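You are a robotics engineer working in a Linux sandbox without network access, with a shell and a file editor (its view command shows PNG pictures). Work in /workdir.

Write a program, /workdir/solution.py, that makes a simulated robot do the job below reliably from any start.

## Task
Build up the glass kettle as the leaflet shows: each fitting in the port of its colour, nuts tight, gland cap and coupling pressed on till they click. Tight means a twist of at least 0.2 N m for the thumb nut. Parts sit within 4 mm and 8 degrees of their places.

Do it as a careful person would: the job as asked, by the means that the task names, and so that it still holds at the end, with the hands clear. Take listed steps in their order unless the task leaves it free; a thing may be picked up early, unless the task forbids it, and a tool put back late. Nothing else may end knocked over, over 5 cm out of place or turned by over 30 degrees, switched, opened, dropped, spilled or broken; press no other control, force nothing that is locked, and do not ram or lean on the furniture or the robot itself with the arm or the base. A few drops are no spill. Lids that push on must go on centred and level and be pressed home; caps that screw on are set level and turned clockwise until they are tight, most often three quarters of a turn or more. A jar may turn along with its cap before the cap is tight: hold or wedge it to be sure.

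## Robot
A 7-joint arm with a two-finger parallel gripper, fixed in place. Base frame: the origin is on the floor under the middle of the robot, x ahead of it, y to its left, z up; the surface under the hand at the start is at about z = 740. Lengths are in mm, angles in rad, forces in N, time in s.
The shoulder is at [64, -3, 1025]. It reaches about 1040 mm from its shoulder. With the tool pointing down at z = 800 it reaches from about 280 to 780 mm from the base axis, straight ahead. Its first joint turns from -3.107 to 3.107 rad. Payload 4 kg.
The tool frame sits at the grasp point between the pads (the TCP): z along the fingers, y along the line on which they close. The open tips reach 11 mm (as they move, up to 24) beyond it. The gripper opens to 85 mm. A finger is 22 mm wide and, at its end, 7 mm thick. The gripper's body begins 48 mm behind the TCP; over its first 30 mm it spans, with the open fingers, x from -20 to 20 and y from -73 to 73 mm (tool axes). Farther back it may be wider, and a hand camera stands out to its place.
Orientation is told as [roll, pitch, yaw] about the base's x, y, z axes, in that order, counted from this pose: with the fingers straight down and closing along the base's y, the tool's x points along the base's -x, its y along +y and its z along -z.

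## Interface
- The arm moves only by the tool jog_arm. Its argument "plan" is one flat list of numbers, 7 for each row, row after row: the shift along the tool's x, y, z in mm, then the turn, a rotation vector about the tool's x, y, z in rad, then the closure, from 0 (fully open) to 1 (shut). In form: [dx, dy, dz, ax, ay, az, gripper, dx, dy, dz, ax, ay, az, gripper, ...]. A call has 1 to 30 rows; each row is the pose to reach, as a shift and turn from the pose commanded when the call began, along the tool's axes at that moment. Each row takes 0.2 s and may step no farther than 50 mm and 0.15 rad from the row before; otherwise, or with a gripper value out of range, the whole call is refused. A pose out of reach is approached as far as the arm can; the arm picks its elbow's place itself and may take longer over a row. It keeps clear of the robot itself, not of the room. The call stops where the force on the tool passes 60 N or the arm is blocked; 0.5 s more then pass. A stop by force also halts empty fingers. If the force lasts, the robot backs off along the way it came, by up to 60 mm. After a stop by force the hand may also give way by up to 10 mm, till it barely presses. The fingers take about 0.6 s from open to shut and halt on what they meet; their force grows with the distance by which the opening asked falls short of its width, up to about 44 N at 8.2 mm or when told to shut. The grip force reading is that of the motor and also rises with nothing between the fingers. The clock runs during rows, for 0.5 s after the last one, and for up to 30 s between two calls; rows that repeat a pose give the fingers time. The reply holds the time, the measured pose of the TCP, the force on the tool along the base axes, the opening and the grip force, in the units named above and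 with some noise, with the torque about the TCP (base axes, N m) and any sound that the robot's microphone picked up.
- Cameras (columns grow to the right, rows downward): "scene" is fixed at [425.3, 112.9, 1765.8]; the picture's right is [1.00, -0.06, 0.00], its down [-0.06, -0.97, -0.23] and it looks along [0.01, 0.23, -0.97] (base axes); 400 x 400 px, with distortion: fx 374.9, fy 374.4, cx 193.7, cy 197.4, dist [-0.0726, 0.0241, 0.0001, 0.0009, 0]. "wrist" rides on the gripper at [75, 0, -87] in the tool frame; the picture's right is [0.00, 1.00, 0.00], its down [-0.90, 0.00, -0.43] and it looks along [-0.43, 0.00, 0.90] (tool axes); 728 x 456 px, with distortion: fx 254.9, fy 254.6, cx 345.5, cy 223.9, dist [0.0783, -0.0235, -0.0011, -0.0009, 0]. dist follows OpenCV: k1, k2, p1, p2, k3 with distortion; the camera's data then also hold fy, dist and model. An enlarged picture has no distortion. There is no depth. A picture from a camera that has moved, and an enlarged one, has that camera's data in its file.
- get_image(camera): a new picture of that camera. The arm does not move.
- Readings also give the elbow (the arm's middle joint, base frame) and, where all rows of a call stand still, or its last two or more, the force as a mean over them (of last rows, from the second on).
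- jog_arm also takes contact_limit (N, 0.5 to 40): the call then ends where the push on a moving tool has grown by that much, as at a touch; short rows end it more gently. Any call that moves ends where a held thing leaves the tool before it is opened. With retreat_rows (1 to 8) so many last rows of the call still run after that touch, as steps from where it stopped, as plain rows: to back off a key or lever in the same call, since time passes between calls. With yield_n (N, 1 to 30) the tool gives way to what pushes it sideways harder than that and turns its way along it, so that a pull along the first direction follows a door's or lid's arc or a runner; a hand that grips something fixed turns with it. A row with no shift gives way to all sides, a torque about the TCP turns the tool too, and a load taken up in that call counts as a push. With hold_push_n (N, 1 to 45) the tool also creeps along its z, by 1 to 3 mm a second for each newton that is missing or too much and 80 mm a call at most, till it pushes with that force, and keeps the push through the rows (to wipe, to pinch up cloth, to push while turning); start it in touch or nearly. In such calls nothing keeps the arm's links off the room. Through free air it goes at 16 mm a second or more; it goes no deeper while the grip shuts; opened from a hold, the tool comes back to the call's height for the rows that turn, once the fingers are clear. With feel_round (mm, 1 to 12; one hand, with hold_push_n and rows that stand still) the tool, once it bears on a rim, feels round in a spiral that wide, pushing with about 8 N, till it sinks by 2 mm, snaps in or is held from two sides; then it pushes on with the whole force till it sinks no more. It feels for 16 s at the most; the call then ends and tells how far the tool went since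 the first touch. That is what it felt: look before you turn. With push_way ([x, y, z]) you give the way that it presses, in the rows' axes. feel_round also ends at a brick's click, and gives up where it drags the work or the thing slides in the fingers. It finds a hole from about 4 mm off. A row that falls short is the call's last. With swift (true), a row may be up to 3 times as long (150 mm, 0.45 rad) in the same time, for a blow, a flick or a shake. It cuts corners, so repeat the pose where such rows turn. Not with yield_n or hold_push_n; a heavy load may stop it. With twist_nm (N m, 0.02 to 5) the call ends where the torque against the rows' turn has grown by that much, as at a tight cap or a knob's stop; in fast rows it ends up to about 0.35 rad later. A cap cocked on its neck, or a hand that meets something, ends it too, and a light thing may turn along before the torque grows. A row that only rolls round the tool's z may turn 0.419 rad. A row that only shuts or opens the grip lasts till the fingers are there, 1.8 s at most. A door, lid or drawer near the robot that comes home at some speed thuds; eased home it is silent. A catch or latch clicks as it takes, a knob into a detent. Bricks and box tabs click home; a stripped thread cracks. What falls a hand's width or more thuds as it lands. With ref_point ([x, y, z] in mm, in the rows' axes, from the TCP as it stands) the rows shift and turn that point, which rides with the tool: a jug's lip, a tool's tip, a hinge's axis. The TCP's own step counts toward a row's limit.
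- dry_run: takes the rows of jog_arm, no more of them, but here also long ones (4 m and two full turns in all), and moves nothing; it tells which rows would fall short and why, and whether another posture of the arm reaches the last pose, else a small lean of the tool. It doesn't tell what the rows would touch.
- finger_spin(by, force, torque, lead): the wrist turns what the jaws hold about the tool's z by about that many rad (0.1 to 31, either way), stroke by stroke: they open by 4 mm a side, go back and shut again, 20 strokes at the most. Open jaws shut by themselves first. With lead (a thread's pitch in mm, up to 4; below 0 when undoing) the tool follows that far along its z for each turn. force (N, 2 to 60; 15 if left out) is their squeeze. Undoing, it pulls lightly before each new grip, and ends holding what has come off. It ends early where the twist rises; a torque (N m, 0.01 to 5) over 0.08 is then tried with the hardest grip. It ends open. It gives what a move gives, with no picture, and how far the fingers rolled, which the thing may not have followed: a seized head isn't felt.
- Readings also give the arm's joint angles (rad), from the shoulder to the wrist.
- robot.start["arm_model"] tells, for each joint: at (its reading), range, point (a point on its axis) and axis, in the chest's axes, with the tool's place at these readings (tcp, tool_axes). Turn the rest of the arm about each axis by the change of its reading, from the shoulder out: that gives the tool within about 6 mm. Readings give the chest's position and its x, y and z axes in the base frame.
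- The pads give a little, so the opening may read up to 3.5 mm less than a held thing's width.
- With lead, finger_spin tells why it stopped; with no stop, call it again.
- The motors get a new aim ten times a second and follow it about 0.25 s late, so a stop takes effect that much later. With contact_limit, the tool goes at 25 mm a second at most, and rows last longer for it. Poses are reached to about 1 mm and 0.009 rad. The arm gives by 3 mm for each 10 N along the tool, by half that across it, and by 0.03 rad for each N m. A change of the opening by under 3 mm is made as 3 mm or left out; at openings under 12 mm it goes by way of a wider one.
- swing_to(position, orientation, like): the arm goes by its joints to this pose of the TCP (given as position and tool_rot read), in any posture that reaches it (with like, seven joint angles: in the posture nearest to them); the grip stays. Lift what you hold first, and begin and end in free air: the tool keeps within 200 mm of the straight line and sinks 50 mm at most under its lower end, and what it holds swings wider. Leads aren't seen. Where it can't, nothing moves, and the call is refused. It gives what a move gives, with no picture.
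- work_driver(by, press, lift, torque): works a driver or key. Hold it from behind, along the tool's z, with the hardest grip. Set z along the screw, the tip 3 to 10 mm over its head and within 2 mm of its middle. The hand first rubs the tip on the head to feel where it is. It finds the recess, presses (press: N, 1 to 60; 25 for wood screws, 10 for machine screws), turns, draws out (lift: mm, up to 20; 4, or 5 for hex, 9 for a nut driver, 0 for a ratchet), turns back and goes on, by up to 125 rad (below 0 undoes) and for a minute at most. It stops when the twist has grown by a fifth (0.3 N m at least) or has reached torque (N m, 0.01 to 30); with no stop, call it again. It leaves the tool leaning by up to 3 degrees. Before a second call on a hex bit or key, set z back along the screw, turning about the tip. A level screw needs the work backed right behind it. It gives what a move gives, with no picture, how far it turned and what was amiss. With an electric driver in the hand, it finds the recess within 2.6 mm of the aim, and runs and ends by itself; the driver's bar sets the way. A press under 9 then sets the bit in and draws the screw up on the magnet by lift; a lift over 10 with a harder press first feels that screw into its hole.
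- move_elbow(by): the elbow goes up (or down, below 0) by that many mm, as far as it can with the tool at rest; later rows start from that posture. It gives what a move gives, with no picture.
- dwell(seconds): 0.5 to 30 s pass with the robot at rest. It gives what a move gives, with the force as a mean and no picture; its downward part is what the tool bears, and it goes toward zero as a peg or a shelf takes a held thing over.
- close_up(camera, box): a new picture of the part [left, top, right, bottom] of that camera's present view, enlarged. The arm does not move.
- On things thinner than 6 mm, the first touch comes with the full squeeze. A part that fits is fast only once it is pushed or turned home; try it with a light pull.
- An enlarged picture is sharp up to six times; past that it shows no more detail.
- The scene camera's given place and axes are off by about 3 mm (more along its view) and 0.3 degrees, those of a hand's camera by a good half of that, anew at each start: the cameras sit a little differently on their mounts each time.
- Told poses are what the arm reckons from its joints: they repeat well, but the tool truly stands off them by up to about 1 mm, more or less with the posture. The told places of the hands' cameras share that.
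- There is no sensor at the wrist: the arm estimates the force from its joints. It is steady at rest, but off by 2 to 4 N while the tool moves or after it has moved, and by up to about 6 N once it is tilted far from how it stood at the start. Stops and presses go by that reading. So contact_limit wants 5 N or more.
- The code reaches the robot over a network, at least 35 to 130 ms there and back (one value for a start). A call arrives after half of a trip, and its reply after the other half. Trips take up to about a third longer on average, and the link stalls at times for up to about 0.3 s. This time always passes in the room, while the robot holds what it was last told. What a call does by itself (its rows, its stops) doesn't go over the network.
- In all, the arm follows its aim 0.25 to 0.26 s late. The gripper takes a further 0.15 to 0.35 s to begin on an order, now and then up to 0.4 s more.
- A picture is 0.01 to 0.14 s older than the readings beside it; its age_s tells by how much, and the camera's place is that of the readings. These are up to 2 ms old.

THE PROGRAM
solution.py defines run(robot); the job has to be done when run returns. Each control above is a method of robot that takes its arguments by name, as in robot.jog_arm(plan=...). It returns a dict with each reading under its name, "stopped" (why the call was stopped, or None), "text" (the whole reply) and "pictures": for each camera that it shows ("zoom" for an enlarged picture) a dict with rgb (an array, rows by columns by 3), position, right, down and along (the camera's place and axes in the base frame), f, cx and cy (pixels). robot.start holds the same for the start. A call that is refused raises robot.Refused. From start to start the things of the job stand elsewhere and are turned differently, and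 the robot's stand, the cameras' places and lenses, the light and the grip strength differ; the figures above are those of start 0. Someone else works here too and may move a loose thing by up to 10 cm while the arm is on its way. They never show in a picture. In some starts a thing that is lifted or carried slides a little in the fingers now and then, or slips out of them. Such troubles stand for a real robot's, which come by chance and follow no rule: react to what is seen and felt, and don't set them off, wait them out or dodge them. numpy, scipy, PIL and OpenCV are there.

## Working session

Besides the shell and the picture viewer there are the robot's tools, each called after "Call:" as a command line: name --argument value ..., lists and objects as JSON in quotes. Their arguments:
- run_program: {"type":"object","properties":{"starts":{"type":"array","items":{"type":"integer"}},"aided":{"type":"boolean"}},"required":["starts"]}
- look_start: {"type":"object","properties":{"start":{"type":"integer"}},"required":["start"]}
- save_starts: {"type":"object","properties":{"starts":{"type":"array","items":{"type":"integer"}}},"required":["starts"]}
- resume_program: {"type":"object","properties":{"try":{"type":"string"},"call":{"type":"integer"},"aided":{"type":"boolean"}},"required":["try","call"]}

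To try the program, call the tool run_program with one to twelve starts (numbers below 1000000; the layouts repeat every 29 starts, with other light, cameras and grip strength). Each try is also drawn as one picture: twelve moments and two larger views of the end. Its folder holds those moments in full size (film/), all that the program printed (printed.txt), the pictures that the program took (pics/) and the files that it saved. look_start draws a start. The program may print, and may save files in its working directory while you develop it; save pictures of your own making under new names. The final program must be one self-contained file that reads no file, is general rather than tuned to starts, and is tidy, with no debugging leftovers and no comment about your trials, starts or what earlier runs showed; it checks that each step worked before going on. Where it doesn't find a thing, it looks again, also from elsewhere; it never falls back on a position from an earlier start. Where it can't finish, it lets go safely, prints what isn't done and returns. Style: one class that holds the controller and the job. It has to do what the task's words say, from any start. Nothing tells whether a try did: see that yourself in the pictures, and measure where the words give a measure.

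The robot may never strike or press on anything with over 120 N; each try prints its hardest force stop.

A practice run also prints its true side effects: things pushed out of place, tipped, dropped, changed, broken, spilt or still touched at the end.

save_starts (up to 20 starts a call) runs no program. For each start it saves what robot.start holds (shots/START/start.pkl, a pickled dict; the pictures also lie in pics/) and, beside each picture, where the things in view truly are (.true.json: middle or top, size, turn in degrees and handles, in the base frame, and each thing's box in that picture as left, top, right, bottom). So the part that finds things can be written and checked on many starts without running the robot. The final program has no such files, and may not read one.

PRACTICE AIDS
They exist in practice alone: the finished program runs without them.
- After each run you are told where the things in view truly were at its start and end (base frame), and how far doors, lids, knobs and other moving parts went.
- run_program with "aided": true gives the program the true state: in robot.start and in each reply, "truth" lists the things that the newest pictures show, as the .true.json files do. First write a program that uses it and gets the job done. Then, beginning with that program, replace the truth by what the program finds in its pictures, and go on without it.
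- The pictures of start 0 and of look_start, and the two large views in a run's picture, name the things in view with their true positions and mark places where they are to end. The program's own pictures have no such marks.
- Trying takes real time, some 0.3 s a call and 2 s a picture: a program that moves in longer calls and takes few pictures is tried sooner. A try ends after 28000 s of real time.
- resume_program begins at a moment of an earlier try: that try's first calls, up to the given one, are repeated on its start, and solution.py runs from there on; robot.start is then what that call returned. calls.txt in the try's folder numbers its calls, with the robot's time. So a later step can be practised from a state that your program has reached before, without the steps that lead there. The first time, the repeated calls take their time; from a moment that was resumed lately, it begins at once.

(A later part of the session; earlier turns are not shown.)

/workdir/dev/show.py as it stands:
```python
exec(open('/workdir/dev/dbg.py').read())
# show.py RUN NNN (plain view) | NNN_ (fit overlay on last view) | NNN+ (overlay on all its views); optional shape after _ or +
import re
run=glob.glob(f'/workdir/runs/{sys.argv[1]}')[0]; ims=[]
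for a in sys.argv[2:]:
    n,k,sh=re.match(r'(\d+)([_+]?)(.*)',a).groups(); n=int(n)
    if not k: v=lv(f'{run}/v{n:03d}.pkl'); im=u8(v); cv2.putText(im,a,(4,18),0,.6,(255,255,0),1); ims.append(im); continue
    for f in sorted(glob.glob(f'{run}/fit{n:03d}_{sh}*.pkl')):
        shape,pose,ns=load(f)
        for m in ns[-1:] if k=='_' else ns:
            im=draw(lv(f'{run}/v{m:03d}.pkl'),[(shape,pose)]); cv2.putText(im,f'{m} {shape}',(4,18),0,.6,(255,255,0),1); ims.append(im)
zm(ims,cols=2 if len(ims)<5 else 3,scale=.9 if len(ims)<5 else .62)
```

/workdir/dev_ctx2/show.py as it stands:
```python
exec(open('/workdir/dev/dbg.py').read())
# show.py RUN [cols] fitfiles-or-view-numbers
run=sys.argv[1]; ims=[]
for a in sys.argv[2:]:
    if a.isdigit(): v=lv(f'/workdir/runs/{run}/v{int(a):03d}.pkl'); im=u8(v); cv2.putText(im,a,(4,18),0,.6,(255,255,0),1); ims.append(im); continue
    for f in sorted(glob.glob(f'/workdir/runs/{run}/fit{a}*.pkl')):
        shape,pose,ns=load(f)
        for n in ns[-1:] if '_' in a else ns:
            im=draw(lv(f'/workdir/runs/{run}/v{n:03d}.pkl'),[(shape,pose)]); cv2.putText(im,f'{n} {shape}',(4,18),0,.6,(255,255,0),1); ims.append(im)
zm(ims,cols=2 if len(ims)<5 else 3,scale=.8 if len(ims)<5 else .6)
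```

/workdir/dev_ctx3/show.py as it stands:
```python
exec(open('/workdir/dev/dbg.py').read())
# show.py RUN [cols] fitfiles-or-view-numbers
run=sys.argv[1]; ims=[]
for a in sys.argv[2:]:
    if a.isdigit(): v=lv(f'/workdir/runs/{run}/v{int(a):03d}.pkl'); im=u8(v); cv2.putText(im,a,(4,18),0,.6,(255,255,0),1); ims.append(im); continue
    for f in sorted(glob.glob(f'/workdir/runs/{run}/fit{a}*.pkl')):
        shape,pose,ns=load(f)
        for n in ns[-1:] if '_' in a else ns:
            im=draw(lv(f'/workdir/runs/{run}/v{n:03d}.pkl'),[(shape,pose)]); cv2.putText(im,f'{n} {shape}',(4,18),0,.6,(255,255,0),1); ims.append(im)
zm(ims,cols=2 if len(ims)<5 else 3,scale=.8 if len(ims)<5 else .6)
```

View /workdir/start0/pics/000_wrist.png

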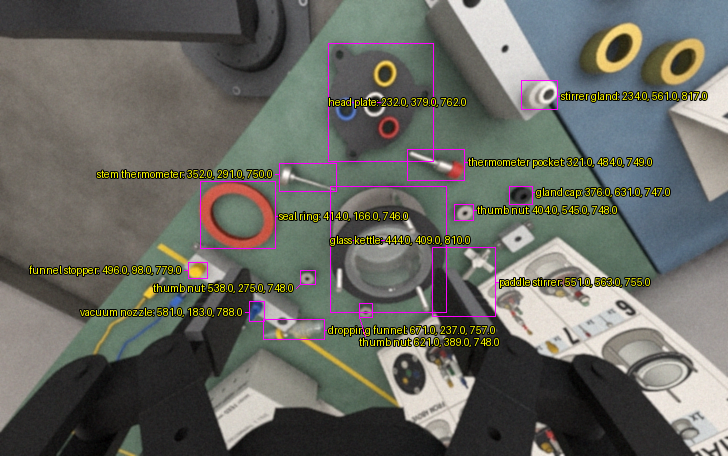

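```bash
cd /workdir && ./S 024_start30 | grep -v JUDGE | cut -c1-150 | head -230
```

```text
SURVEY cpu 57 19792 509
== state 184 survey
PLAN ring cost 0.91 on [ 50.23 -13.46 26.45] lean 0 pickz -1.00 open 38 rel 38 short 0 cpu 0.3
MEASURE 190 ring d [-0.12 0.81 0.04] tilt 0.3 rel [ 139.28 -158.39 -0.28] tiltabs 0.2 support 0.90 like 0.87
HELD 200 ring [1.25 0.13 0.92] [0.23 0.42 0.04] support 0.81 cpu 0.1
MEASURE 202 kettle d [ 0.08 -0.09 -0.13] tilt 0.0 rel [ 0.09 0.08 -0.13] tiltabs 0.1 support 0.70 like 0.38
INSERT ring True [ 0.2 -0.01 -0.04]
MEASURE 217 ring d [-0.54 -0.25 -0.1 ] tilt 0.1 rel [ 0.24 -0.54 99.9 ] tiltabs 0.1 support 0.96 like 0.83
CHECK ring -0.1
== state 217 ring
PLAN stirrer cost 2.38 on [ -0.47 -16.5 108.21] lean 75 pickz -0.91 open 32 rel 24 short 0 cpu 14.4
MEASURE 223 stirrer d [ 1.94 -3.87 -16.5 ] tilt 2.0 rel [-78.74 77.82 17.93] tiltabs 97.3 support 0.47 like 0.60
HELD 233 stirrer [-0.92 0.24 -0.53] [ 0. 0.3 -0.01] support 0.42 cpu 0.1
MEASURE 235 kettle d [ 3.74 -0.43 0.85] tilt 0.0 rel [0.44 3.74 0.86] tiltabs 0.0 support 0.38 like -0.05
INSERT stirrer True [-1.06 -0.67 -3.21]
MEASURE 250 shaft d [0.26 0.07 0.24] tilt 0.0 rel [ -0.07 0.26 191.24] tiltabs 0.0 support 0.65 like 0.54
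CHECK stirrer 0.24
== state 250 stirrer
PLAN plate cost 1.18 on [ 0. 0. 54.98] lean 0 pickz -1.00 open 49 rel 49 short 0 cpu 1.7
MEASURE 256 plate d [ 0.1 0.09 -0.77] tilt 0.1 rel [-130.08 -139.62 -0.37] tiltabs 0.1 support 0.74 like 0.49
HELD 266 plate [-0.23 -0.31 -0.14] [-0.16 0.07 -0.05] support 0.66 cpu 0.1
MEASURE 268 kettle d [0.04 0.25 0.36] tilt 0.0 rel [-0.25 0.04 0.36] tiltabs 0.0 support 0.63 like 0.19
INSERT plate True [0.23 0.04 2.76]
MEASURE 283 plate d [ 0.55 -0.04 -0.04] tilt 0.2 rel [ 0.05 0.55 111.96] tiltabs 0.1 support 0.59 like 0.28
MEASURE 283 shaft d [ 0.37 0.11 -0. ] tilt 0.0 rel [ -0.11 0.37 191. ] tiltabs 0.0 support 0.66 like 0.49
CHECK plate -0.04
== state 283 plate
PLAN nut 1 cost 1.21 on [-0. -3.64 28.1 ] lean 15 pickz -0.97 open 47 rel 47 short 0 cpu 1.1
MEASURE 289 nut 1 d [-0.61 0.29 -1.25] tilt 0.0 rel [-190.71 40. -0.08] tiltabs 0.0 support 0.89 like 0.85
HELD 299 nut 1 [-0.09 -0.04 -0.06] [ 0.01 0.02 -0. ] support 0.78 cpu 0.0
MEASURE 301 stud d [ 0.24 -0.19 -0.01] tilt 0.0 rel [ 0.2 72.24 121.99] tiltabs 0.0 support 0.87 like 0.76
INSERT nut 1 True [ 0.3 -0.21 7.54]
MEASURE 314 nut 1 d [-0.06 0.04 0.84] tilt 0.0 rel [ -0.04 71.94 130.34] tiltabs 0.0 support 0.93 like 0.70
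CHECK nut 1 0.84
== state 314 nut 1
PLAN nut 2 cost 1.45 on [-6.8 1.82 28.35] lean 30 pickz -0.87 open 47 rel 47 short 0 cpu 0.2
MEASURE 320 nut 2 d [ 1.63 0.73 -1.32] tilt 0.0 rel [157.87 146.26 -1.19] tiltabs 0.0 support 0.70 like 0.85
!! Trying again: the fingers can't get round the nut 2.
MEASURE 344 nut d [-0.6 -0.1 1.37] tilt 0.0 rel [158.54 144.36 0.71] tiltabs 0.0 support 0.87 like 0.73
MEASURE 342 condenser d [-2.66 -2.37 -5.92] tilt 0.0 rel [209.21 29.9 13.92] tiltabs 0.0 support 0.22 like 0.35
PLAN nut 2 cost 1.48 on [-6.8 1.82 28.35] lean 30 pickz -0.87 open 47 rel 47 short 0 cpu 0.2
MEASURE 350 nut 2 d [ 1.11 0.44 -1.12] tilt 0.0 rel [158.1 145.47 -0.4 ] tiltabs 0.0 support 0.69 like 0.88
!! Trying again: the fingers can't get round the nut 2.
MEASURE 380 nut d [-0.64 -0.35 0.37] tilt 0.0 rel [158.73 144.26 -0.09] tiltabs 0.0 support 0.87 like 0.90
MEASURE 381 nut d [-0.84 -0.21 1.32] tilt 2.8 rel [158.58 143.99 21.95] tiltabs 176.8 support 0.63 like 0.68
MEASURE 378 condenser d [-5.06 -5.85 4.44] tilt 0.0 rel [211.6 27.85 20.46] tiltabs 0.0 support 0.20 like 0.27
PLAN nut 2 cost 1.67 on [-6.09 3.52 28.35] lean 30 pickz -0.87 open 47 rel 47 short 0 cpu 0.3
MEASURE 387 nut 2 d [0.48 0.17 0.03] tilt 0.0 rel [158.57 144.74 -0.06] tiltabs 0.0 support 0.87 like 0.93
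!! Trying again: the fingers can't get round the nut 2.
MEASURE 416 nut d [-0.53 0.04 0.86] tilt 0.0 rel [158.55 144.35 0.12] tiltabs 0.0 support 0.87 like 0.74
MEASURE 417 nut d [-0.58 0.37 1.58] tilt 4.0 rel [158.16 144.21 22.03] tiltabs 175.6 support 0.62 like 0.71
MEASURE 418 condenser d [-0.08 0.09 1.27] tilt 0.2 rel [188.1 49.25 14.75] tiltabs 87.1 support 0.61 like 0.63
PLAN nut 2 cost 1.62 on [-6.8 1.82 28.35] lean 30 pickz -0.87 open 47 rel 47 short 0 cpu 0.2
MEASURE 424 nut 2 d [0.69 0.23 0.18] tilt 0.0 rel [158.32 145.04 0.3 ] tiltabs 0.0 support 0.85 like 0.96
HELD 437 nut 2 [0.39 0.45 0.27] [-0. 0.01 0. ] support 0.71 cpu 0.1
MEASURE 439 stud d [ 0.22 -0.31 0.01] tilt 0.0 rel [-62.04 -35.78 122.01] tiltabs 0.0 support 0.86 like 0.48
INSERT nut 2 True [ 0.18 -0.07 7.51]
MEASURE 452 nut 2 d [-0.85 0.37 -1.3 ] tilt 0.0 rel [-62.73 -36.85 128.2 ] tiltabs 0.0 support 0.83 like 0.78
CHECK nut 2 -1.3
== state 452 nut 2
PLAN nut 3 cost 0.81 on [ 0. 0. 26.07] lean 0 pickz -1.00 open 47 rel 47 short 0 cpu 0.7
MEASURE 458 nut 3 d [-0.09 0.49 -0.71] tilt 0.0 rel [ -10.68 -140.52 -0.11] tiltabs 0.0 support 0.91 like 0.85
HELD 468 nut 3 [0.43 0.01 0.33] [ 0. 0.02 -0. ] support 0.95 cpu 0.1
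MEASURE 470 stud d [-0.08 0.21 0. ] tilt 0.0 rel [ 62.15 -36.08 122. ] tiltabs 0.0 support 0.86 like 0.71
INSERT nut 3 True [-0.59 -0.23 7.41]
MEASURE 481 nut 3 d [-0.4 0.09 0.08] tilt 0.0 rel [ 62.26 -36.4 129.58] tiltabs 0.0 support 0.87 like 0.68
CHECK nut 3 0.08
== state 481 nut 3
SCREW nut 1 (38.88265883301584,0.5) False
SCREW nut 2 (28.13485141495562,0.5) False
SCREW nut 3 (35.07879527759269,0.5) False
SCREW nut 1 (16.0,0.3) True
SCREW nut 2 (16.0,0.3) True
SCREW nut 3 (16.0,0.3) True
SCREW nut 1 (4.0,0.3) True
SCREW nut 2 (4.0,0.3) True
SCREW nut 3 (4.0,0.3) True
MEASURE 712 nut 1 d [-0.34 0.29 0.48] tilt 0.0 rel [ -0.29 71.66 122.48] tiltabs 0.0 support 0.94 like 0.58
CHECK nut 1 0.48
MEASURE 718 nut 2 d [-0.75 0.2 -0.57] tilt 0.0 rel [-62.55 -36.75 121.43] tiltabs 0.0 support 0.89 like 0.59
CHECK nut 2 -0.57
MEASURE 722 nut 3 d [-0.64 0.18 -0.67] tilt 0.0 rel [ 62.17 -36.64 121.33] tiltabs 0.0 support 0.90 like 0.56
CHECK nut 3 -0.67
== state 722 tight
LYING ON gland ['thermometer']
PLAN thermometer cost 1.20 on [ 5.15 8.93 94.25] lean 45 pickz -0.71 open 56 rel 56 short 0 cpu 1.3
MEASURE 728 thermometer d [1.57 2.93 8.9 ] tilt 0.0 rel [-267.05 -68.85 59.47] tiltabs 0.0 support 0.10 like -0.07
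!! Trying again: the thermometer isn't where it was.
PLAN gland cost 0.92 on [ 0. 0. 45.03] lean 0 pickz -1.00 open 48 rel 48 short 0 cpu 0.6
MEASURE 736 gland d [-0.65 0.24 -0.57] tilt 0.0 rel [-255.92 -40.68 53.96] tiltabs 0.0 support 0.53 like 0.44
!! Trying again: the gland needs another grip.
PLAN gland cost 0.93 on [ 0. 0. 45.03] lean 0 pickz -1.00 open 48 rel 48 short 0 cpu 0.5
MEASURE 742 gland d [0.47 0.14 0.42] tilt 0.0 rel [-256.05 -40.22 54.38] tiltabs 0.0 support 0.49 like 0.42
HELD 752 gland [-0.41 -0.27 -0.29] [-0.02 0.03 0. ] support 0.47 cpu 0.1
MEASURE 754 plate d [0.32 0.31 0.5 ] tilt 0.1 rel [ -0.26 0.87 112.46] tiltabs 0.1 support 0.68 like 0.30
MEASURE 754 shaft d [-0.08 0.37 0.01] tilt 0.0 rel [ -0.48 0.29 191.01] tiltabs 0.1 support 0.67 like 0.36
INSERT gland True [0.5 0.03 0.38]
MEASURE 768 gland d [0.48 0.36 0.05] tilt 0.0 rel [ -0.34 0.98 134.51] tiltabs 0.0 support 0.73 like 0.47
CHECK gland 0.05
== state 768 gland
PLAN cap cost 0.73 on [ 0. 0. 24.03] lean 0 pickz -1.00 open 48 rel 48 short 0 cpu 0.3
MEASURE 774 cap d [-0.17 0.42 -1.32] tilt 0.0 rel [-254.59 83.14 0.06] tiltabs 0.0 support 0.58 like 0.64
!! Trying again: the cap needs another grip.
PLAN cap cost 0.94 on [ 0. 0. 26.53] lean 0 pickz -1.00 open 48 rel 48 short 0 cpu 0.1
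MEASURE 782 cap d [ 0.11 -0.12 -0.33] tilt 0.0 rel [-254.47 83.25 -0.27] tiltabs 0.0 support 0.59 like 0.58
HELD 792 cap [0.03 0.36 0.05] [ 0.01 -0.01 -0. ] support 0.74 cpu 0.1
MEASURE 794 gland d [0.27 0.47 0.4 ] tilt 0.0 rel [ -0.81 1.25 134.91] tiltabs 0.0 support 0.77 like 0.47
INSERT cap True [0.08 0.63 2.43]
 #811 t1309 j 5 {'hold_push_n': 25.0} p [655.3,-123.7,950.1] [-0.002,0.009,2.941] f [-6.3,2.0,24.9] tz 0.2 w 13.6 1.0 q3 0.0 {'heard': 'snap'}
PRESS cap True
MEASURE 816 cap d [-0.48 -0.16 0.67] tilt 0.0 rel [ -0.19 0.5 172.18] tiltabs 0.0 support 0.59 like 0.11
CHECK cap 0.67
== state 816 cap
PLAN coupling cost 0.68 on [ 0. 0. 27.26] lean 0 pickz -1.00 open 44 rel 44 short 0 cpu 0.2
MEASURE 822 coupling d [-0.19 0.35 -0.66] tilt 0.0 rel [ 20.49 -245.14 -0.77] tiltabs 0.0 support 0.82 like 0.94
HELD 832 coupling [-0.65 0.66 -0.48] [-0.01 -0. -0. ] support 0.44 cpu 0.1
MEASURE 834 shaft d [ 0.15 0.04 -0. ] tilt 0.0 rel [ -0.51 0.44 190.99] tiltabs 0.2 support 0.67 like 0.44
INSERT coupling True [0.63 0.12 9.91]
 #852 t1368 j 5 {'hold_push_n': 45.0} p [655.9,-124.6,977.6] [0.005,0.01,2.931] f [-0.5,-1.2,1.9] tz 0.19 w 0.0 39.4 q3 -0.0 stopped in row 2: the for
PRESS coupling True
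MEASURE 857 coupling d [ 0.68 -0.01 0.14] tilt 0.0 rel [ -0.51 1.11 191.14] tiltabs 0.0 support 0.87 like 0.83
CHECK coupling 0.14
== state 857 coupling
PLAN pocket cost 1.52 on [ -0.27 -16.42 82.05] lean 60 pickz -0.91 open 46 rel 46 short 0 cpu 0.7
MEASURE 863 pocket d [-1.17 0.77 -0.44] tilt 0.2 rel [-188.56 -225.58 4.76] tiltabs 84.2 support 0.82 like 0.77
HELD 873 pocket [-0.18 -0.37 -0.07] [-0.02 -1.23 0.03] support 0.59 cpu 0.1
MEASURE 875 plate d [ 0.48 -0.45 0.24] tilt 0.1 rel [ 0.5 1.03 112.2 ] tiltabs 0.1 support 0.71 like 0.10
INSERT pocket False [-1.54 -2.43 88.91]
HELD 890 pocket [ 0.51 -0.46 0.22] [ 0.01 -3.19 -0.01] support 0.53 cpu 0.1
MEASURE 892 plate d [ 0.05 -0.35 0.21] tilt 0.0 rel [ 0.39 0.6 112.18] tiltabs 0.2 support 0.70 like 0.17
INSERT pocket False [-2.15 -3.17 88.12]
!! Trying again: the pocket doesn't go in.
PLAN pocket cost 1.60 on [ -0.33 -16.41 85.55] lean 60 pickz -0.91 open 46 rel 46 short 0 cpu 0.4
MEASURE 916 pocket d [-0.86 -0.39 0.96] tilt 0.7 rel [-188.64 -225.91 6.29] tiltabs 84.9 support 0.82 like 0.81
 #921 t1538 j 5 p [397.1,141.6,802.6] [-0.004,0.436,1.946] f [-0.6,-0.6,0.4] tz 0.1 w 14.9 0.0 q3 0.1 stopped in row 5: the held thing left the tool; 
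!! Trying again: the pocket slipped out of the fingers.
MEASURE 958 pocket d [-3.3 -1.19 0.68] tilt 2.5 rel [-190.19 -225.72 5.45] tiltabs 83.9 support 0.76 like 0.88
MEASURE 966 thermometer d [-13.78 -10.1 -6.36] tilt 11.1 rel [-263.48 -96.14 4.15] tiltabs 6.1 support 0.61 like 0.46
MEASURE 959 thermometer d [-10.27 -1.43 5.84] tilt 1.7 rel [-256.73 -14.58 9.22] tiltabs 51.8 support 0.19 like 0.36
MEASURE 960 thermometer d [-8.56 5.75 -3.42] tilt 1.9 rel [-277.13 -50.1 8.47] tiltabs 31.7 support 0.20 like 0.75
MEASURE 967 thermometer d [-0.35 -3.89 0.81] tilt 0.0 rel [-254.91 -144.49 1.09] tiltabs 0.0 support 0.10 like 0.68
MEASURE 961 thermometer d [ 0.94 -0.92 -6.6 ] tilt 0.0 rel [-256.64 -103.15 19.13] tiltabs 0.0 support 0.20 like 0.50
MEASURE 962 thermometer d [-11.7 14.04 13.19] tilt 10.4 rel [-280.01 -34.81 16.44] tiltabs 45.4 support 0.28 like 0.71
PLAN pocket cost 1.68 on [ -0.24 -16.42 82.05] lean 60 pickz -0.91 open 46 rel 46 short 0 cpu 0.5
MEASURE 973 pocket d [ 0.13 -0.34 -0.57] tilt 0.6 rel [-189.86 -225.6 4.88] tiltabs 84.5 support 0.83 like 0.78
HELD 983 pocket [-0.26 -0.76 -0.1 ] [-0.02 -1.91 0.03] support 0.56 cpu 0.1
MEASURE 985 plate d [-1. -0.38 0.13] tilt 0.1 rel [ 0.43 -0.45 112.09] tiltabs 0.1 support 0.72 like 0.12
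INSERT pocket False [-1.13 -0.21 88.06]
HELD 1000 pocket [3. 0.24 1.24] [ 0. -1.7 -0. ] support 0.76 cpu 1.5
MEASURE 1002 plate d [-2.11 -0.16 0.41] tilt 0.1 rel [ 0.19 -1.55 112.37] tiltabs 0.1 support 0.75 like 0.15
INSERT pocket False [-0.95 0.38 88.71]
!! Trying again: the pocket doesn't go in.
PLAN pocket cost 2.00 on [ -0.31 -16.41 85.55] lean 60 pickz -0.91 open 46 rel 46 short 0 cpu 1.6
MEASURE 1024 pocket d [ 0.35 -0.38 2.46] tilt 0.7 rel [-189.32 -225. 6.23] tiltabs 85.1 support 0.82 like 0.79
HELD 1034 pocket [-0.61 -0.69 -0.23] [-0.01 -2.46 0.01] support 0.66 cpu 0.1
MEASURE 1036 plate d [-1.91 0.51 -0.07] tilt 0.1 rel [ -0.47 -1.36 111.9 ] tiltabs 0.1 support 0.68 like 0.20
INSERT pocket False [-1.99 0.03 87.75]
HELD 1050 pocket [ 0.12 -0.05 0.05] [-0.02 0. 0.03] support 0.69 cpu 0.1
MEASURE 1052 plate d [-2.39 0.06 0.51] tilt 0.1 rel [ -0.02 -1.84 112.47] tiltabs 0.2 support 0.68 like 0.19
INSERT pocket False [-2.99 -0.67 88.22]
!! Trying again: the pocket doesn't go in.
PLAN pocket cost 1.80 on [ -0.28 -16.42 82.05] lean 60 pickz -0.90 open 46 rel 46 short 0 cpu 0.9
MEASURE 1074 pocket d [ 0.31 -1.72 0.27] tilt 0.4 rel [-187.54 -224.65 6.33] tiltabs 85.2 support 0.82 like 0.76
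HELD 1084 pocket [-0.66 0.86 -0.27] [ 0. -2.75 -0.01] support 0.65 cpu 0.1
MEASURE 1086 plate d [-2.89 0.41 0.03] tilt 0.1 rel [ -0.37 -2.34 111.99] tiltabs 0.1 support 0.70 like 0.13
INSERT pocket False [-3.53 0.83 88.77]
HELD 1102 pocket [ 0.72 -0.18 0.31] [ 0.02 -2.06 -0.03] support 0.63 cpu 0.1
MEASURE 1104 plate d [-2.94 0.41 -0.35] tilt 0.1 rel [ -0.37 -2.39 111.62] tiltabs 0.1 support 0.70 like 0.12
INSERT pocket False [-6.05 -2.12 87.07]
!! Trying again: the pocket doesn't go in.
PLAN pocket cost 2.27 on [ -0.17 -16.42 82.05] lean 60 pickz -0.90 open 46 rel 46 short 0 cpu 2.4
MEASURE 1130 pocket d [ 0.67 0.18 -1.91] tilt 0.3 rel [-187.7 -223.55 4.95] tiltabs 85.0 support 0.82 like 0.74
HELD 1140 pocket [-0.53 -0.68 -0.21] [-0.01 -1.59 0.02] support 0.62 cpu 0.1
MEASURE 1142 plate d [-4.52 0.24 0.05] tilt 0.1 rel [ -0.21 -3.97 112.02] tiltabs 0.1 support 0.66 like 0.16
INSERT pocket False [-5.66 -1.23 87.63]
HELD 1158 pocket [0.21 0.01 0.09] [ 0.01 -2.02 -0.02] support 0.66 cpu 0.1
MEASURE 1160 plate d [-4.9 0.4 0.63] tilt 0.1 rel [ -0.37 -4.35 112.59] tiltabs 0.2 support 0.70 like 0.16
INSERT pocket False [-4.31 -0.47 88.67]
!! Trying again: the pocket doesn't go in.
PLAN pocket cost 2.03 on [ -0.22 -18.42 80.55] lean 60 pickz -0.90 open 46 rel 46 short 0 cpu 0.7
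MEASURE 1182 pocket d [ 0.33 -0.36 0.42] tilt 0.8 rel [-187.39 -223.1 5.64] tiltabs 84.6 support 0.82 like 0.74
HELD 1192 pocket [-0.13 -0.57 -0.05] [-0.01 -0.21 0.01] support 0.52 cpu 0.1
MEASURE 1194 plate d [-5.9 -0.26 -0.17] tilt 0.1 rel [ 0.29 -5.35 111.79] tiltabs 0.1 support 0.59 like 0.13
INSERT pocket False [-7. -1.69 88.12]
HELD 1208 pocket [-0.07 0.08 -0.02] [ 0. -1.82 -0. ] support 0.49 cpu 0.1
MEASURE 1210 plate d [-6.11 -0.12 -0.11] tilt 0.1 rel [ 0.15 -5.56 111.85] tiltabs 0.0 support 0.65 like 0.13
INSERT pocket False [-8.99 -0.6 85.86]
!! Trying again: the pocket doesn't go in.
PLAN pocket cost 2.17 on [ -0.2 -16.42 85.55] lean 60 pickz -0.91 open 46 rel 46 short 0 cpu 1.2
MEASURE 1235 pocket d [-0.21 -0.18 -2.86] tilt 2.0 rel [-187.38 -223.53 3.53] tiltabs 82.9 support 0.72 like 0.74
HELD 1245 pocket [-0.38 0.09 -0.31] [0. 1.18 0. ] support 0.44 cpu 0.1
MEASURE 1247 plate d [-5.96 -0.39 0.64] tilt 0.0 rel [ 0.42 -5.41 112.6 ] tiltabs 0.1 support 0.59 like 0.01
INSERT pocket True [-8.32 -0.67 3.61]
MEASURE 1264 pocket d [-8.18 0.02 -0.97] tilt 0.0 rel [ 0.13 -44.53 68.9 ] tiltabs 0.0 support 0.48 like 0.36
CHECK pocket None
!! Trying again: the pocket doesn't sit in its place.
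PLAN pocket cost 1.45 on [-1.97 -7.34 85.42] lean 30 pickz -0.86 open 46 rel 46 short 0 cpu 4.7
MEASURE 1272 pocket d [ 0.17 0.43 -3.95] tilt 0.0 rel [ 0.38 -44.5 69.54] tiltabs 0.0 support 0.58 like 0.32
HELD 1280 pocket [-0.56 -0.76 7.69] [ 0. 26.96 -0. ] support 0.60 cpu 1.4
MEASURE 1284 plate d [-1.48 -2.48 0.24] tilt 0.0 rel [ 2.52 -0.93 112.21] tiltabs 0.1 support 0.05 like 0.12
!! Trying again: the plate isn't where it was.
 #1287 t2396 j 1 p [592.7,-128.1,951.8] [-0.005,-1.004,0.277] f [2.2,-1.2,1.6] tz 0.23 w 46.5 0.1 q3 -0.0 {'heard': 'thud','stops so far': '1,the hard
PLAN pocket cost 1.26 on [-7.34 -1.97 85.42] lean 30 pickz -0.86 open 46 rel 46 short 0 cpu 1.8
MEASURE 1294 pocket d [5.4 1.41 2.95] tilt 0.0 rel [ -2.2 -35.03 130.92] tiltabs 0.0 support 0.06 like -0.00
!! Trying again: the pocket isn't where it was.
!! Stopped: the pocket can't be fitted. Not fitted: pocket,thermometer,funnel,stopper,condenser,nozzle.
END clock 2419.1 cpu 160.640389424 mem 337
```

```bash
cd /workdir && W=230 ./L 024_start30 | sed -n '/== state 857/,/#905/p'; python3 dev/show.py 024_start30 873_ 875+ 890_
```

```text
== state 857 coupling
PLAN pocket cost 1.52 on [ -0.27 -16.42  82.05] lean 60 pickz -0.91 open 46 rel 46 short 0 cpu 0.7
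  #858 t1376 j 1  p [654.0,-124.2,1038.6] [0.0,0.0,2.941] f [0.2,-0.6,0.7] tz 0.06 w 46.5 0.0 q3 -0.0  {'stops so far': '1,the hardest at 60 N'}
  #859 t1383 swing 0  p [465.0,162.2,876.0] [0.002,0.413,1.946] f [-0.6,-1.5,0.6] tz 0.4 w 46.5 0.0 q3 0.0  {'stops so far': '1,the hardest at 60 N'}
  #860 t1384 j 2  p [464.5,163.1,874.9] [0.002,0.422,1.946] f [-0.2,-1.1,0.9] tz 0.29 w 46.5 0.0 q3 0.0  {'stops so far': '1,the hardest at 60 N'}
  #862 t1386 j 5  p [398.8,136.9,835.3] [-0.003,0.422,1.936] f [-0.8,-1.6,1.2] tz 0.18 w 46.5 0.2 q3 0.1  {'stops so far': '1,the hardest at 60 N'}
MEASURE 863 pocket d [-1.17  0.77 -0.44] tilt 0.2 rel [-188.56 -225.58    4.76] tiltabs 84.2 support 0.82 like 0.77
JUDGE pocket [861,863] [412. 102. 749.] tilt 84 merit 1.60
  #864 t1387 j 1  p [398.5,138.2,809.2] [-0.003,0.422,1.944] f [-0.9,-1.0,1.1] tz 0.35 w 46.5 0.0 q3 0.1  {'stops so far': '1,the hardest at 60 N'}
  #865 t1389 j 7 {'contact_limit': 7.0} p [398.0,138.0,777.8] [-0.003,0.422,1.944] f [-0.4,-1.5,0.0] tz 0.34 w 46.5 0.1 q3 0.1  {'stops so far': '1,the hardest at 60 N'}
  #866 t1390 j 4 {'contact_limit': 7.0} p [398.3,137.8,769.7] [0.005,0.422,1.948] f [-0.8,0.0,1.0] tz 0.26 w 46.5 0.0 q3 0.1  {'stops so far': '1,the hardest at 60 N'}
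  #867 t1392 j 1  p [398.2,137.8,769.7] [0.005,0.422,1.948] f [-0.8,0.4,1.4] tz 0.25 w 23.6 41.2 q3 0.1  {'stops so far': '1,the hardest at 60 N'}
  #868 t1393 j 5  p [398.2,138.0,809.2] [0.005,0.422,1.948] f [-0.2,-0.5,-0.8] tz -0.05 w 23.6 40.4 q3 0.1  {'stops so far': '1,the hardest at 60 N'}
  #869 t1396 j 7  p [398.3,137.3,1090.0] [0.005,0.422,1.948] f [-0.8,-2.1,-0.8] tz 0.17 w 23.6 41.0 q3 0.0  {'stops so far': '1,the hardest at 60 N'}
  #870 t1401 swing 0  p [638.0,-193.7,1089.3] [0.005,-1.047,0.527] f [3.4,-0.8,2.5] tz 0.29 w 23.6 41.2 q3 0.0  {'stops so far': '1,the hardest at 60 N'}
  #871 t1402 j 3  p [638.5,-193.0,1027.7] [0.003,-1.047,0.518] f [3.5,-0.5,2.6] tz 0.33 w 23.6 40.9 q3 0.0  {'stops so far': '1,the hardest at 60 N'}
HELD 873 pocket [-0.18 -0.37 -0.07] [-0.02 -1.23  0.03] support 0.59 cpu 0.1
  #874 t1405 j 8  p [602.3,-133.2,988.5] [-0.003,-1.03,0.534] f [3.7,-1.1,2.6] tz 0.32 w 23.6 41.1 q3 -0.0  {'stops so far': '1,the hardest at 60 N'}
MEASURE 875 plate d [ 0.48 -0.45  0.24] tilt 0.1 rel [  0.5    1.03 112.2 ] tiltabs 0.1 support 0.71 like 0.10
  #876 t1406 j 1  p [603.7,-132.9,971.7] [0.0,-1.021,0.522] f [2.2,-0.9,2.0] tz 0.33 w 23.6 40.2 q3 -0.1  {'stops so far': '1,the hardest at 60 N'}
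  #877 t1407 j 4 {'contact_limit': 7.0} p [603.4,-133.1,963.6] [-0.003,-1.03,0.527] f [4.2,-1.5,2.9] tz 0.66 w 23.6 41.5 q3 -0.1  {'stops so far': '1,the hardest at 60 N'}
  #878 t1409 j 4 {'contact_limit': 7.0} p [603.2,-132.8,953.6] [-0.002,-1.019,0.534] f [3.0,-1.4,2.9] tz 0.2 w 23.6 41.1 q3 -0.1  {'stops so far': '1,the hardest at 60 N'}
  #879 t1410 j 4 {'contact_limit': 7.0} p [603.0,-133.0,944.0] [-0.003,-1.028,0.527] f [2.7,-0.2,3.2] tz 0.31 w 23.6 40.9 q3 -0.1  {'stops so far': '1,the hardest at 60 N'}
  #880 t1413 j 10 {'contact_limit': 7.0} p [603.4,-133.0,899.3] [-0.005,-1.028,0.529] f [2.3,-0.2,5.6] tz 0.48 w 23.6 41.2 q3 -0.1  {'stops so far': '1,the hardest at 60 N'}
  #881 t1414 j 5 {'contact_limit': 7.0} p [603.3,-133.3,899.1] [0.0,-1.028,0.527] f [2.8,-1.7,5.5] tz 0.64 w 23.6 41.5 q3 -0.1 stopped in row 4: TOUCH {'stops so far': '1,the hardest at 60 N'}
  #882 t1431 j 1 {'hold_push_n': 16.0,'feel_round': 4.0,'push_way': [0.8562676375876817,2.7755575615628914e-17,0.5165324121679209]} p [600.5,-132.7,899.2] [-0.012,-1.019,0.489] f [-12.3,-6.0,13.7] tz 0.33 w 23.6 41.4 q3 -0.1  {'th
  #883 t1432 j 2 {'contact_limit': 7.0} p [601.6,-132.9,899.3] [0.004,-1.024,0.517] f [-17.5,-5.4,14.8] tz 0.3 w 23.6 42.9 q3 -0.1  {'stops so far': '1,the hardest at 60 N'}
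  #884 t1433 j 5 {'contact_limit': 7.0} p [601.4,-133.5,899.2] [0.007,-1.026,0.517] f [1.0,-1.8,3.5] tz 0.49 w 23.6 41.3 q3 -0.1 stopped in row 3: TOUCH {'stops so far': '1,the hardest at 60 N'}
  #885 t1450 j 1 {'hold_push_n': 16.0,'feel_round': 4.0,'push_way': [0.8552328609173512,-0.003627677766454007,0.5182312163128977]} p [598.7,-131.7,898.5] [-0.074,-1.035,0.504] f [10.5,-3.1,10.1] tz 0.6 w 23.2 41.3 q3 -0.1  {'the t
  #886 t1451 j 5 {'contact_limit': 7.0} p [599.1,-132.3,898.4] [-0.066,-1.033,0.515] f [2.7,-1.4,4.8] tz 0.4 w 23.2 41.2 q3 -0.1 stopped in row 3: TOUCH {'stops so far': '1,the hardest at 60 N'}
  #887 t1454 j 11  p [598.9,-131.9,980.6] [-0.066,-1.033,0.515] f [3.1,-0.6,2.1] tz 0.29 w 23.2 39.9 q3 -0.0  {'stops so far': '1,the hardest at 60 N'}
INSERT pocket False [-1.54 -2.43 88.91]
  #888 t1456 j 8  p [567.8,-72.9,1027.1] [0.006,-1.047,0.527] f [3.8,-1.6,2.5] tz 0.57 w 23.2 39.3 q3 -0.1  {'stops so far': '1,the hardest at 60 N'}
HELD 890 pocket [ 0.51 -0.46  0.22] [ 0.01 -3.19 -0.01] support 0.53 cpu 0.1
  #891 t1459 j 8  p [603.0,-131.8,989.9] [-0.003,-0.965,0.529] f [3.3,-0.7,3.0] tz 0.49 w 23.2 39.4 q3 -0.1  {'stops so far': '1,the hardest at 60 N'}
MEASURE 892 plate d [ 0.05 -0.35  0.21] tilt 0.0 rel [  0.39   0.6  112.18] tiltabs 0.2 support 0.70 like 0.17
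  #893 t1460 j 1  p [603.9,-132.5,973.2] [-0.007,-0.976,0.531] f [3.8,-1.3,2.5] tz 0.58 w 23.2 39.2 q3 -0.1  {'stops so far': '1,the hardest at 60 N'}
  #894 t1462 j 4 {'contact_limit': 7.0} p [603.1,-131.9,964.4] [0.008,-0.965,0.518] f [2.8,-1.4,3.2] tz 0.4 w 23.2 40.0 q3 -0.1  {'stops so far': '1,the hardest at 60 N'}
  #895 t1463 j 4 {'contact_limit': 7.0} p [602.9,-132.0,955.1] [-0.009,-0.974,0.533] f [3.3,-0.8,1.9] tz 0.6 w 23.2 39.5 q3 -0.1  {'stops so far': '1,the hardest at 60 N'}
  #896 t1464 j 4 {'contact_limit': 7.0} p [602.9,-131.9,945.7] [0.005,-0.965,0.52] f [3.0,-1.4,3.7] tz 0.48 w 23.2 39.9 q3 -0.1  {'stops so far': '1,the hardest at 60 N'}
  #897 t1467 j 10 {'contact_limit': 7.0} p [602.2,-132.9,910.6] [0.005,-0.97,0.531] f [0.9,-1.7,2.4] tz 0.28 w 23.2 39.5 q3 -0.1 stopped in row 10: TOUCH {'stops so far': '1,the hardest at 60 N'}
  #898 t1468 j 5 {'contact_limit': 7.0} p [602.7,-132.8,901.0] [0.002,-0.969,0.524] f [-2.2,-2.7,6.2] tz 0.41 w 23.2 39.0 q3 -0.1  {'stops so far': '1,the hardest at 60 N'}
  #899 t1470 j 6 {'contact_limit': 7.0} p [602.6,-132.7,900.2] [0.0,-0.97,0.525] f [-0.2,-2.6,4.2] tz 0.46 w 23.2 40.2 q3 -0.1 stopped in row 3: TOUCH {'stops so far': '1,the hardest at 60 N'}
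  #900 t1487 j 1 {'hold_push_n': 16.0,'feel_round': 4.0,'push_way': [0.82488571333845,-2.7755575615628914e-17,0.5652995311603543]} p [599.2,-131.7,899.5] [-0.047,-0.99,0.483] f [-2.6,-3.7,10.9] tz 0.25 w 23.2 40.4 q3 -0.1  {'the t
  #901 t1488 j 5 {'contact_limit': 7.0} p [599.5,-132.0,899.6] [-0.042,-0.981,0.491] f [0.3,-1.2,2.0] tz 0.24 w 23.2 40.5 q3 -0.1 stopped in row 3: TOUCH {'stops so far': '1,the hardest at 60 N'}
  #902 t1505 j 1 {'hold_push_n': 16.0,'feel_round': 4.0,'push_way': [0.8310539776972489,0.02335318713269227,0.555701281989097]} p [598.6,-132.1,899.4] [-0.049,-0.976,0.49] f [-10.6,-4.7,13.5] tz 0.23 w 23.2 40.5 q3 -0.1  {'the too
  #903 t1507 j 5 {'contact_limit': 7.0} p [599.1,-132.5,899.4] [-0.038,-0.972,0.503] f [1.4,-0.6,4.5] tz 0.37 w 23.2 41.1 q3 -0.1 stopped in row 3: TOUCH {'stops so far': '1,the hardest at 60 N'}
  #904 t1509 j 11  p [599.4,-132.9,981.2] [-0.038,-0.974,0.503] f [3.8,-1.3,2.7] tz 0.3 w 23.2 39.8 q3 -0.0  {'stops so far': '1,the hardest at 60 N'}
INSERT pocket False [-2.15 -3.17 88.12]
!! Trying again: the pocket doesn't go in.
  #905 t1511 j 3  p [599.9,-132.2,1093.6] [-0.036,-0.972,0.503] f [3.3,-0.6,1.4] tz 0.34 w 23.2 40.2 q3 0.0  {'stops so far': '1,the hardest at 60 N'}
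```

View /workdir/pics/m.png

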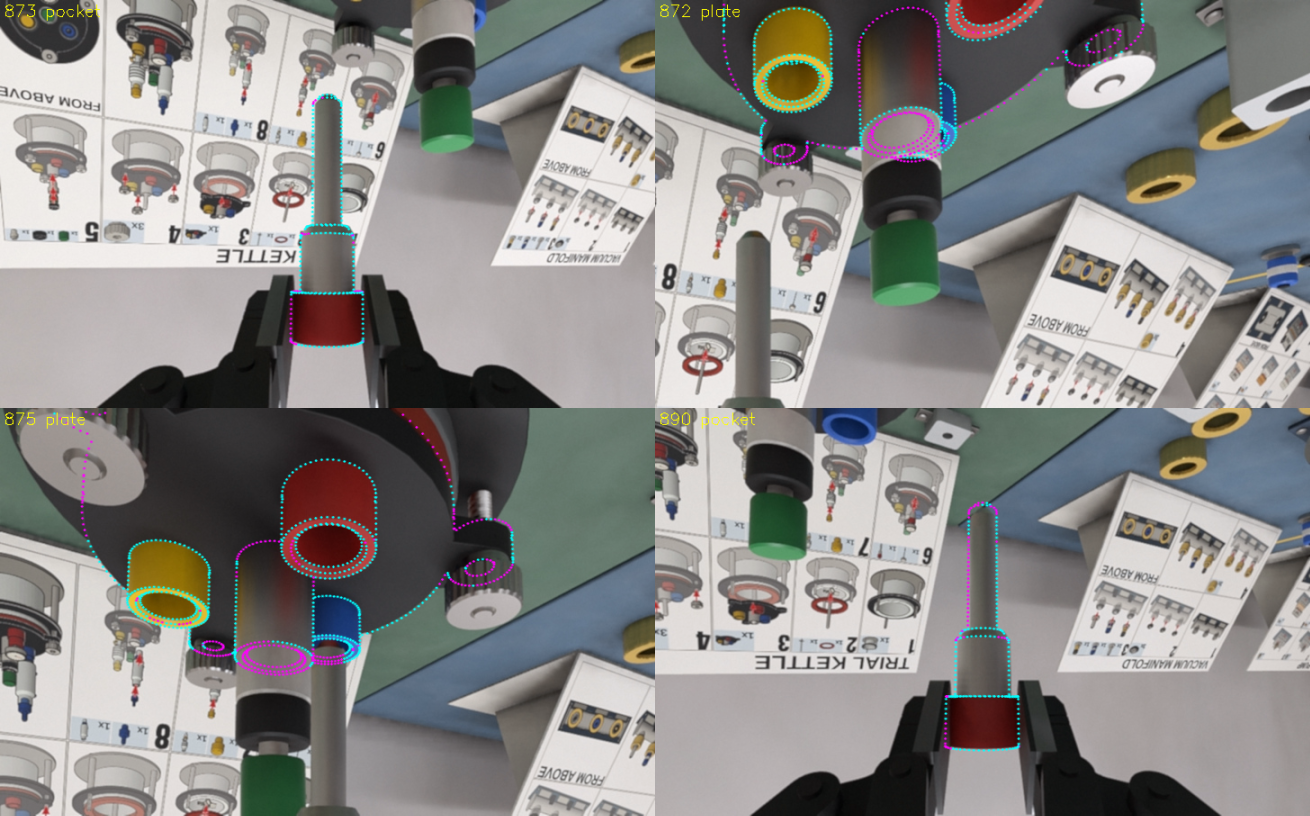

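```bash
cd /workdir && W=200 ./L 024_start33 | sed -n '/== state .* ring/,/Trying again/p' | sed -E "s/\{'stops so far[^}]*\}//" | head -70; echo; W=200 ./L 024_start37 | sed -n '/== state .* ring/,/Trying again/p' | head -40
```

```text
== state 239 ring
PLAN stirrer cost 2.09 on [ -4.24 -16.57 141.04] lean 45 pickz -0.54 open 32 rel 32 short 0 cpu 1.8
  #240 t232 j 1  p [550.0,302.6,977.2] [0.0,0.0,-2.583] f [0.1,0.3,0.2] tz -0.11 w 32.0 0.1 q3 -0.0  
  #241 t239 swing 0  p [567.2,475.0,976.8] [-0.442,0.936,1.89] f [1.4,-1.5,0.7] tz -0.42 w 32.0 0.0 q3 0.0  
  #242 t240 j 4  p [567.3,474.8,872.4] [-0.442,0.93,1.888] f [0.4,-1.9,-0.8] tz -0.07 w 32.0 0.0 q3 0.0  
  #244 t243 j 8  p [611.5,419.8,832.0] [-0.44,0.937,1.885] f [-0.2,-1.6,-0.2] tz -0.16 w 32.0 0.0 q3 0.0  
MEASURE 245 stirrer d [-1.99  1.96 -0.58] tilt 1.0 rel [ 97.28 109.3   36.71] tiltabs 101.5 support 0.52 like 0.48
JUDGE stirrer [243,245] [644. 383. 761.] tilt 102 merit 1.04
  #246 t244 j 1  p [609.9,424.1,808.0] [-0.452,0.946,1.874] f [1.0,-1.3,-1.4] tz -0.17 w 32.0 0.1 q3 0.0  
  #247 t246 j 7 {'contact_limit': 7.0} p [609.9,424.0,774.8] [-0.454,0.946,1.866] f [1.5,-1.8,-0.7] tz -0.14 w 32.0 0.1 q3 0.1  
  #248 t247 j 3 {'contact_limit': 7.0} p [609.8,424.2,767.8] [-0.454,0.937,1.864] f [0.8,-1.4,-0.6] tz -0.07 w 32.0 0.1 q3 0.0  
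  #249 t249 j 1  p [609.5,424.3,767.5] [-0.454,0.937,1.866] f [0.7,-1.3,-0.6] tz -0.08 w 9.9 53.6 q3 0.0  
  #250 t250 j 5  p [610.4,424.3,808.2] [-0.448,0.939,1.869] f [1.4,-1.5,-1.9] tz -0.31 w 9.9 53.8 q3 0.1  
  #251 t253 j 8  p [589.2,389.3,1157.6] [-0.443,0.939,1.874] f [1.3,-2.0,-2.4] tz -0.26 w 9.9 53.8 q3 0.1  
  #252 t259 swing 0  p [622.4,303.6,1158.0] [0.002,-0.78,1.833] f [0.2,2.4,0.3] tz -0.02 w 9.9 53.9 q3 -0.0  
  #253 t260 j 4  p [622.6,305.2,1065.8] [0.0,-0.778,1.833] f [-0.3,2.3,0.1] tz -0.11 w 9.9 53.4 q3 -0.0  
HELD 255 stirrer [ 4.84 -0.76  6.07] [  0.05 -14.41  -0.04] support 0.75 cpu 1.1
  #256 t263 j 6  p [552.9,289.5,1035.3] [0.002,-0.541,1.821] f [0.4,1.4,-0.1] tz -0.1 w 9.9 53.6 q3 0.1  
MEASURE 257 kettle d [-0.05  0.12 -0.23] tilt 0.0 rel [-0.12  0.05 -0.23] tiltabs 0.2 support 0.75 like 0.23
  #258 t265 j 1  p [552.6,289.4,1018.7] [0.003,-0.543,1.821] f [0.9,2.3,1.4] tz -0.08 w 9.9 53.3 q3 0.1  
  #259 t266 j 4 {'contact_limit': 7.0} p [553.9,288.7,1011.6] [-0.005,-0.539,1.831] f [0.6,1.9,0.7] tz -0.08 w 9.9 53.6 q3 0.1  
  #260 t268 j 5 {'contact_limit': 7.0} p [552.8,289.6,1001.0] [0.007,-0.541,1.826] f [1.2,1.7,1.3] tz 0.04 w 9.9 53.5 q3 0.1  
  #261 t269 j 4 {'contact_limit': 7.0} p [552.7,289.6,991.5] [-0.002,-0.54,1.824] f [1.3,2.2,1.1] tz 0.08 w 9.9 53.8 q3 0.1  
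  #262 t273 j 14 {'contact_limit': 7.0} p [553.6,289.3,928.4] [-0.002,-0.54,1.824] f [-0.2,3.1,2.9] tz 0.06 w 9.9 53.2 q3 0.1 stopped in row 14: TOUCH 
  #263 t274 j 2 {'contact_limit': 7.0} p [553.5,288.9,928.5] [0.002,-0.537,1.822] f [-0.4,2.2,2.9] tz -0.06 w 9.9 53.6 q3 0.1 stopped in row 2: TOUCH 
  #264 t292 j 1 {'hold_push_n': 16.0,'feel_round': 4.0,'push_way': [0.5115605558584818,-0.0017184933090152732,0.8592455088451194]} p [553.0,290.1,927.5] [-0.003,-0.538,1.808] f [0.4,2.0,7.2] tz -0.11 
  #265 t292 j 2 {'contact_limit': 7.0} p [553.7,290.0,927.3] [0.0,-0.546,1.841] f [-0.1,1.9,13.5] tz -0.02 w 9.9 53.8 q3 0.1  
  #266 t294 j 3 {'contact_limit': 7.0} p [553.5,290.5,927.2] [0.002,-0.541,1.838] f [0.6,2.1,2.4] tz -0.14 w 9.9 53.6 q3 0.1 stopped in row 3: TOUCH 
  #267 t311 j 1 {'hold_push_n': 16.0,'feel_round': 4.0,'push_way': [0.514993443123551,-0.001714387090281877,0.8571924022158934]} p [550.8,290.7,926.1] [-0.002,-0.541,1.831] f [0.4,2.4,7.9] tz -0.14 w 
  #268 t312 j 2 {'contact_limit': 7.0} p [552.4,290.2,926.1] [0.002,-0.544,1.821] f [-0.3,3.4,10.5] tz -0.18 w 9.9 53.5 q3 0.1  
  #269 t313 j 6 {'contact_limit': 7.0} p [552.8,288.8,926.1] [0.007,-0.536,1.819] f [0.0,1.3,1.3] tz -0.11 w 9.9 53.1 q3 0.1 stopped in row 4: TOUCH 
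  #270 t316 j 13  p [551.4,289.2,1027.2] [0.007,-0.536,1.819] f [0.2,1.3,-0.5] tz -0.16 w 9.9 53.9 q3 0.1  
INSERT stirrer False [ -2.21  -0.66 109.42]
  #271 t318 j 6  p [487.8,268.4,1065.4] [0.004,-0.778,1.835] f [0.1,3.2,1.0] tz -0.08 w 9.9 53.1 q3 -0.0  
HELD 273 stirrer [0.88 0.87 0.32] [-0.06  0.5   0.04] support 0.86 cpu 0.1
  #274 t320 j 6  p [554.0,289.1,1036.4] [-0.004,-0.546,1.827] f [-0.2,0.9,-0.5] tz -0.12 w 9.9 53.7 q3 0.1  
MEASURE 275 kettle d [-0.35  0.41 -0.49] tilt 0.0 rel [-0.54  0.05 -0.49] tiltabs 0.2 support 0.71 like 0.20
  #276 t322 j 1  p [552.9,290.2,1020.5] [0.005,-0.548,1.822] f [0.2,0.8,0.5] tz -0.19 w 9.9 53.6 q3 0.1  
  #277 t323 j 4 {'contact_limit': 7.0} p [553.6,291.0,1010.0] [-0.002,-0.546,1.828] f [-0.2,1.1,0.3] tz -0.09 w 9.9 53.2 q3 0.1  
  #278 t324 j 4 {'contact_limit': 7.0} p [553.5,289.4,1001.7] [-0.002,-0.546,1.828] f [-0.2,1.1,0.5] tz -0.07 w 9.9 53.6 q3 0.1  
  #279 t326 j 4 {'contact_limit': 7.0} p [553.1,290.9,991.8] [0.007,-0.555,1.822] f [-0.3,0.8,1.3] tz -0.06 w 9.9 53.8 q3 0.0  
  #280 t329 j 14 {'contact_limit': 7.0} p [553.3,290.3,925.7] [-0.005,-0.551,1.83] f [-0.9,2.4,4.4] tz -0.02 w 9.9 53.8 q3 0.0  
  #281 t331 j 6 {'contact_limit': 7.0} p [553.7,290.2,925.7] [-0.003,-0.548,1.829] f [-0.5,2.3,1.9] tz -0.05 w 9.6 53.6 q3 0.0 stopped in row 4: TOUCH 
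  #282 t348 j 1 {'hold_push_n': 16.0,'feel_round': 4.0,'push_way': [0.52098113564913,0.002560700731260801,0.8535643497179974]} p [553.8,290.6,924.6] [-0.002,-0.553,1.803] f [-0.2,2.4,7.6] tz -0.12 w 9
  #283 t350 j 5 {'contact_limit': 7.0} p [553.6,290.8,924.6] [-0.005,-0.548,1.834] f [-0.1,1.6,1.2] tz -0.11 w 9.9 53.4 q3 0.0 stopped in row 4: TOUCH 
  #284 t367 j 1 {'hold_push_n': 16.0,'feel_round': 4.0,'push_way': [0.5209811356491301,0.004267823171211493,0.8535575211918189]} p [552.4,292.0,923.4] [-0.007,-0.546,1.859] f [-0.2,2.6,9.1] tz -0.01 w
  #285 t368 j 5 {'contact_limit': 7.0} p [552.4,292.4,923.3] [0.0,-0.544,1.838] f [0.2,2.6,2.2] tz -0.02 w 9.9 53.5 q3 0.0 stopped in row 4: TOUCH 
  #286 t372 j 14  p [551.4,293.0,1027.6] [0.0,-0.546,1.838] f [0.2,2.0,-0.2] tz -0.23 w 9.9 53.5 q3 0.0  
INSERT stirrer False [ -2.45   2.78 109.18]
!! Trying again: the stirrer doesn't go in.

== state 250 ring
PLAN stirrer cost 2.46 on [  0.36  18.49 162.5 ] lean 90 pickz -0.99 open 32 rel 32 short 0 cpu 10.2
  #251 t267 j 1  p [267.8,-444.0,977.9] [0.007,0.0,2.004] f [-0.3,2.0,0.8] tz 0.18 w 32.1 0.0 q3 0.0  
  #252 t270 swing 0  p [606.8,-324.1,977.3] [-0.002,-0.115,2.295] f [0.9,-0.1,-0.7] tz 0.18 w 32.1 0.0 q3 -0.0  
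  #253 t272 j 4  p [640.2,-346.6,873.4] [0.0,-0.112,2.302] f [-0.6,0.1,0.9] tz 0.15 w 32.1 0.0 q3 -0.0  
  #255 t274 j 5  p [588.6,-392.7,832.0] [0.001,-0.119,2.297] f [-1.9,0.3,0.0] tz -0.07 w 32.1 0.2 q3 -0.0  
MEASURE 256 stirrer d [-4.8   1.06 -9.85] tilt 0.5 rel [-270.11   24.72   17.58] tiltabs 96.8 support 0.36 like 0.46
JUDGE stirrer [254,256] [ 541. -344.  757.] tilt 97 merit 0.85
  #257 t276 j 1  p [590.3,-399.6,808.0] [0.003,-0.118,2.288] f [-0.9,1.6,1.5] tz -0.01 w 32.1 0.0 q3 -0.0  
  #258 t278 j 7 {'contact_limit': 7.0} p [589.4,-399.8,774.9] [0.003,-0.118,2.288] f [0.6,-0.7,-0.2] tz 0.05 w 32.1 0.0 q3 -0.0  
  #259 t280 j 4 {'contact_limit': 7.0} p [589.2,-399.8,767.5] [0.003,-0.118,2.288] f [-0.5,1.1,-1.3] tz 0.13 w 32.1 0.0 q3 -0.0  
  #260 t281 j 1  p [589.3,-399.7,767.6] [0.003,-0.118,2.286] f [0.0,0.9,-1.0] tz 0.09 w 9.9 47.6 q3 -0.0  
  #261 t283 j 5  p [589.2,-399.9,807.3] [-0.002,-0.119,2.288] f [0.5,1.3,-0.2] tz 0.15 w 9.9 47.7 q3 -0.0  
  #262 t284 j 5  p [557.0,-376.0,1018.0] [-0.002,-0.121,2.288] f [1.6,-0.1,-1.8] tz 0.01 w 9.9 48.1 q3 -0.0  
  #263 t295 swing 0  p [248.2,-374.4,1086.9] [2.489,1.571,-0.651] f [1.1,-2.9,0.0] tz 0.82 w 9.9 47.5 q3 0.0  
  #264 t296 j 2  p [248.4,-373.5,1086.7] [2.297,1.571,-0.841] f [0.9,-3.3,-0.1] tz 0.91 w 9.9 47.7 q3 0.0  
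HELD 266 stirrer [-4.29 -0.12  2.29] [ 0.   -5.29 -0.01] support 0.68 cpu 1.1
  #267 t299 j 5  p [246.5,-444.3,1047.9] [-3.128,1.478,0.021] f [0.9,-3.7,1.4] tz 1.08 w 9.9 47.5 q3 -0.0  
MEASURE 268 kettle d [0. 0. 0.] tilt 0.0 rel [0. 0. 0.] tiltabs 0.1 support 0.00 like 0.00
!! Trying again: the kettle isn't where it was.
```

```bash
cd /workdir && python3 dev/show.py 024_start33 245+ 255_ 273_ 257+ && cp pics/m.png pics/m1.png && python3 dev/show.py 024_start37 256+ 266_ 265 268
```

```text
(no output)
```

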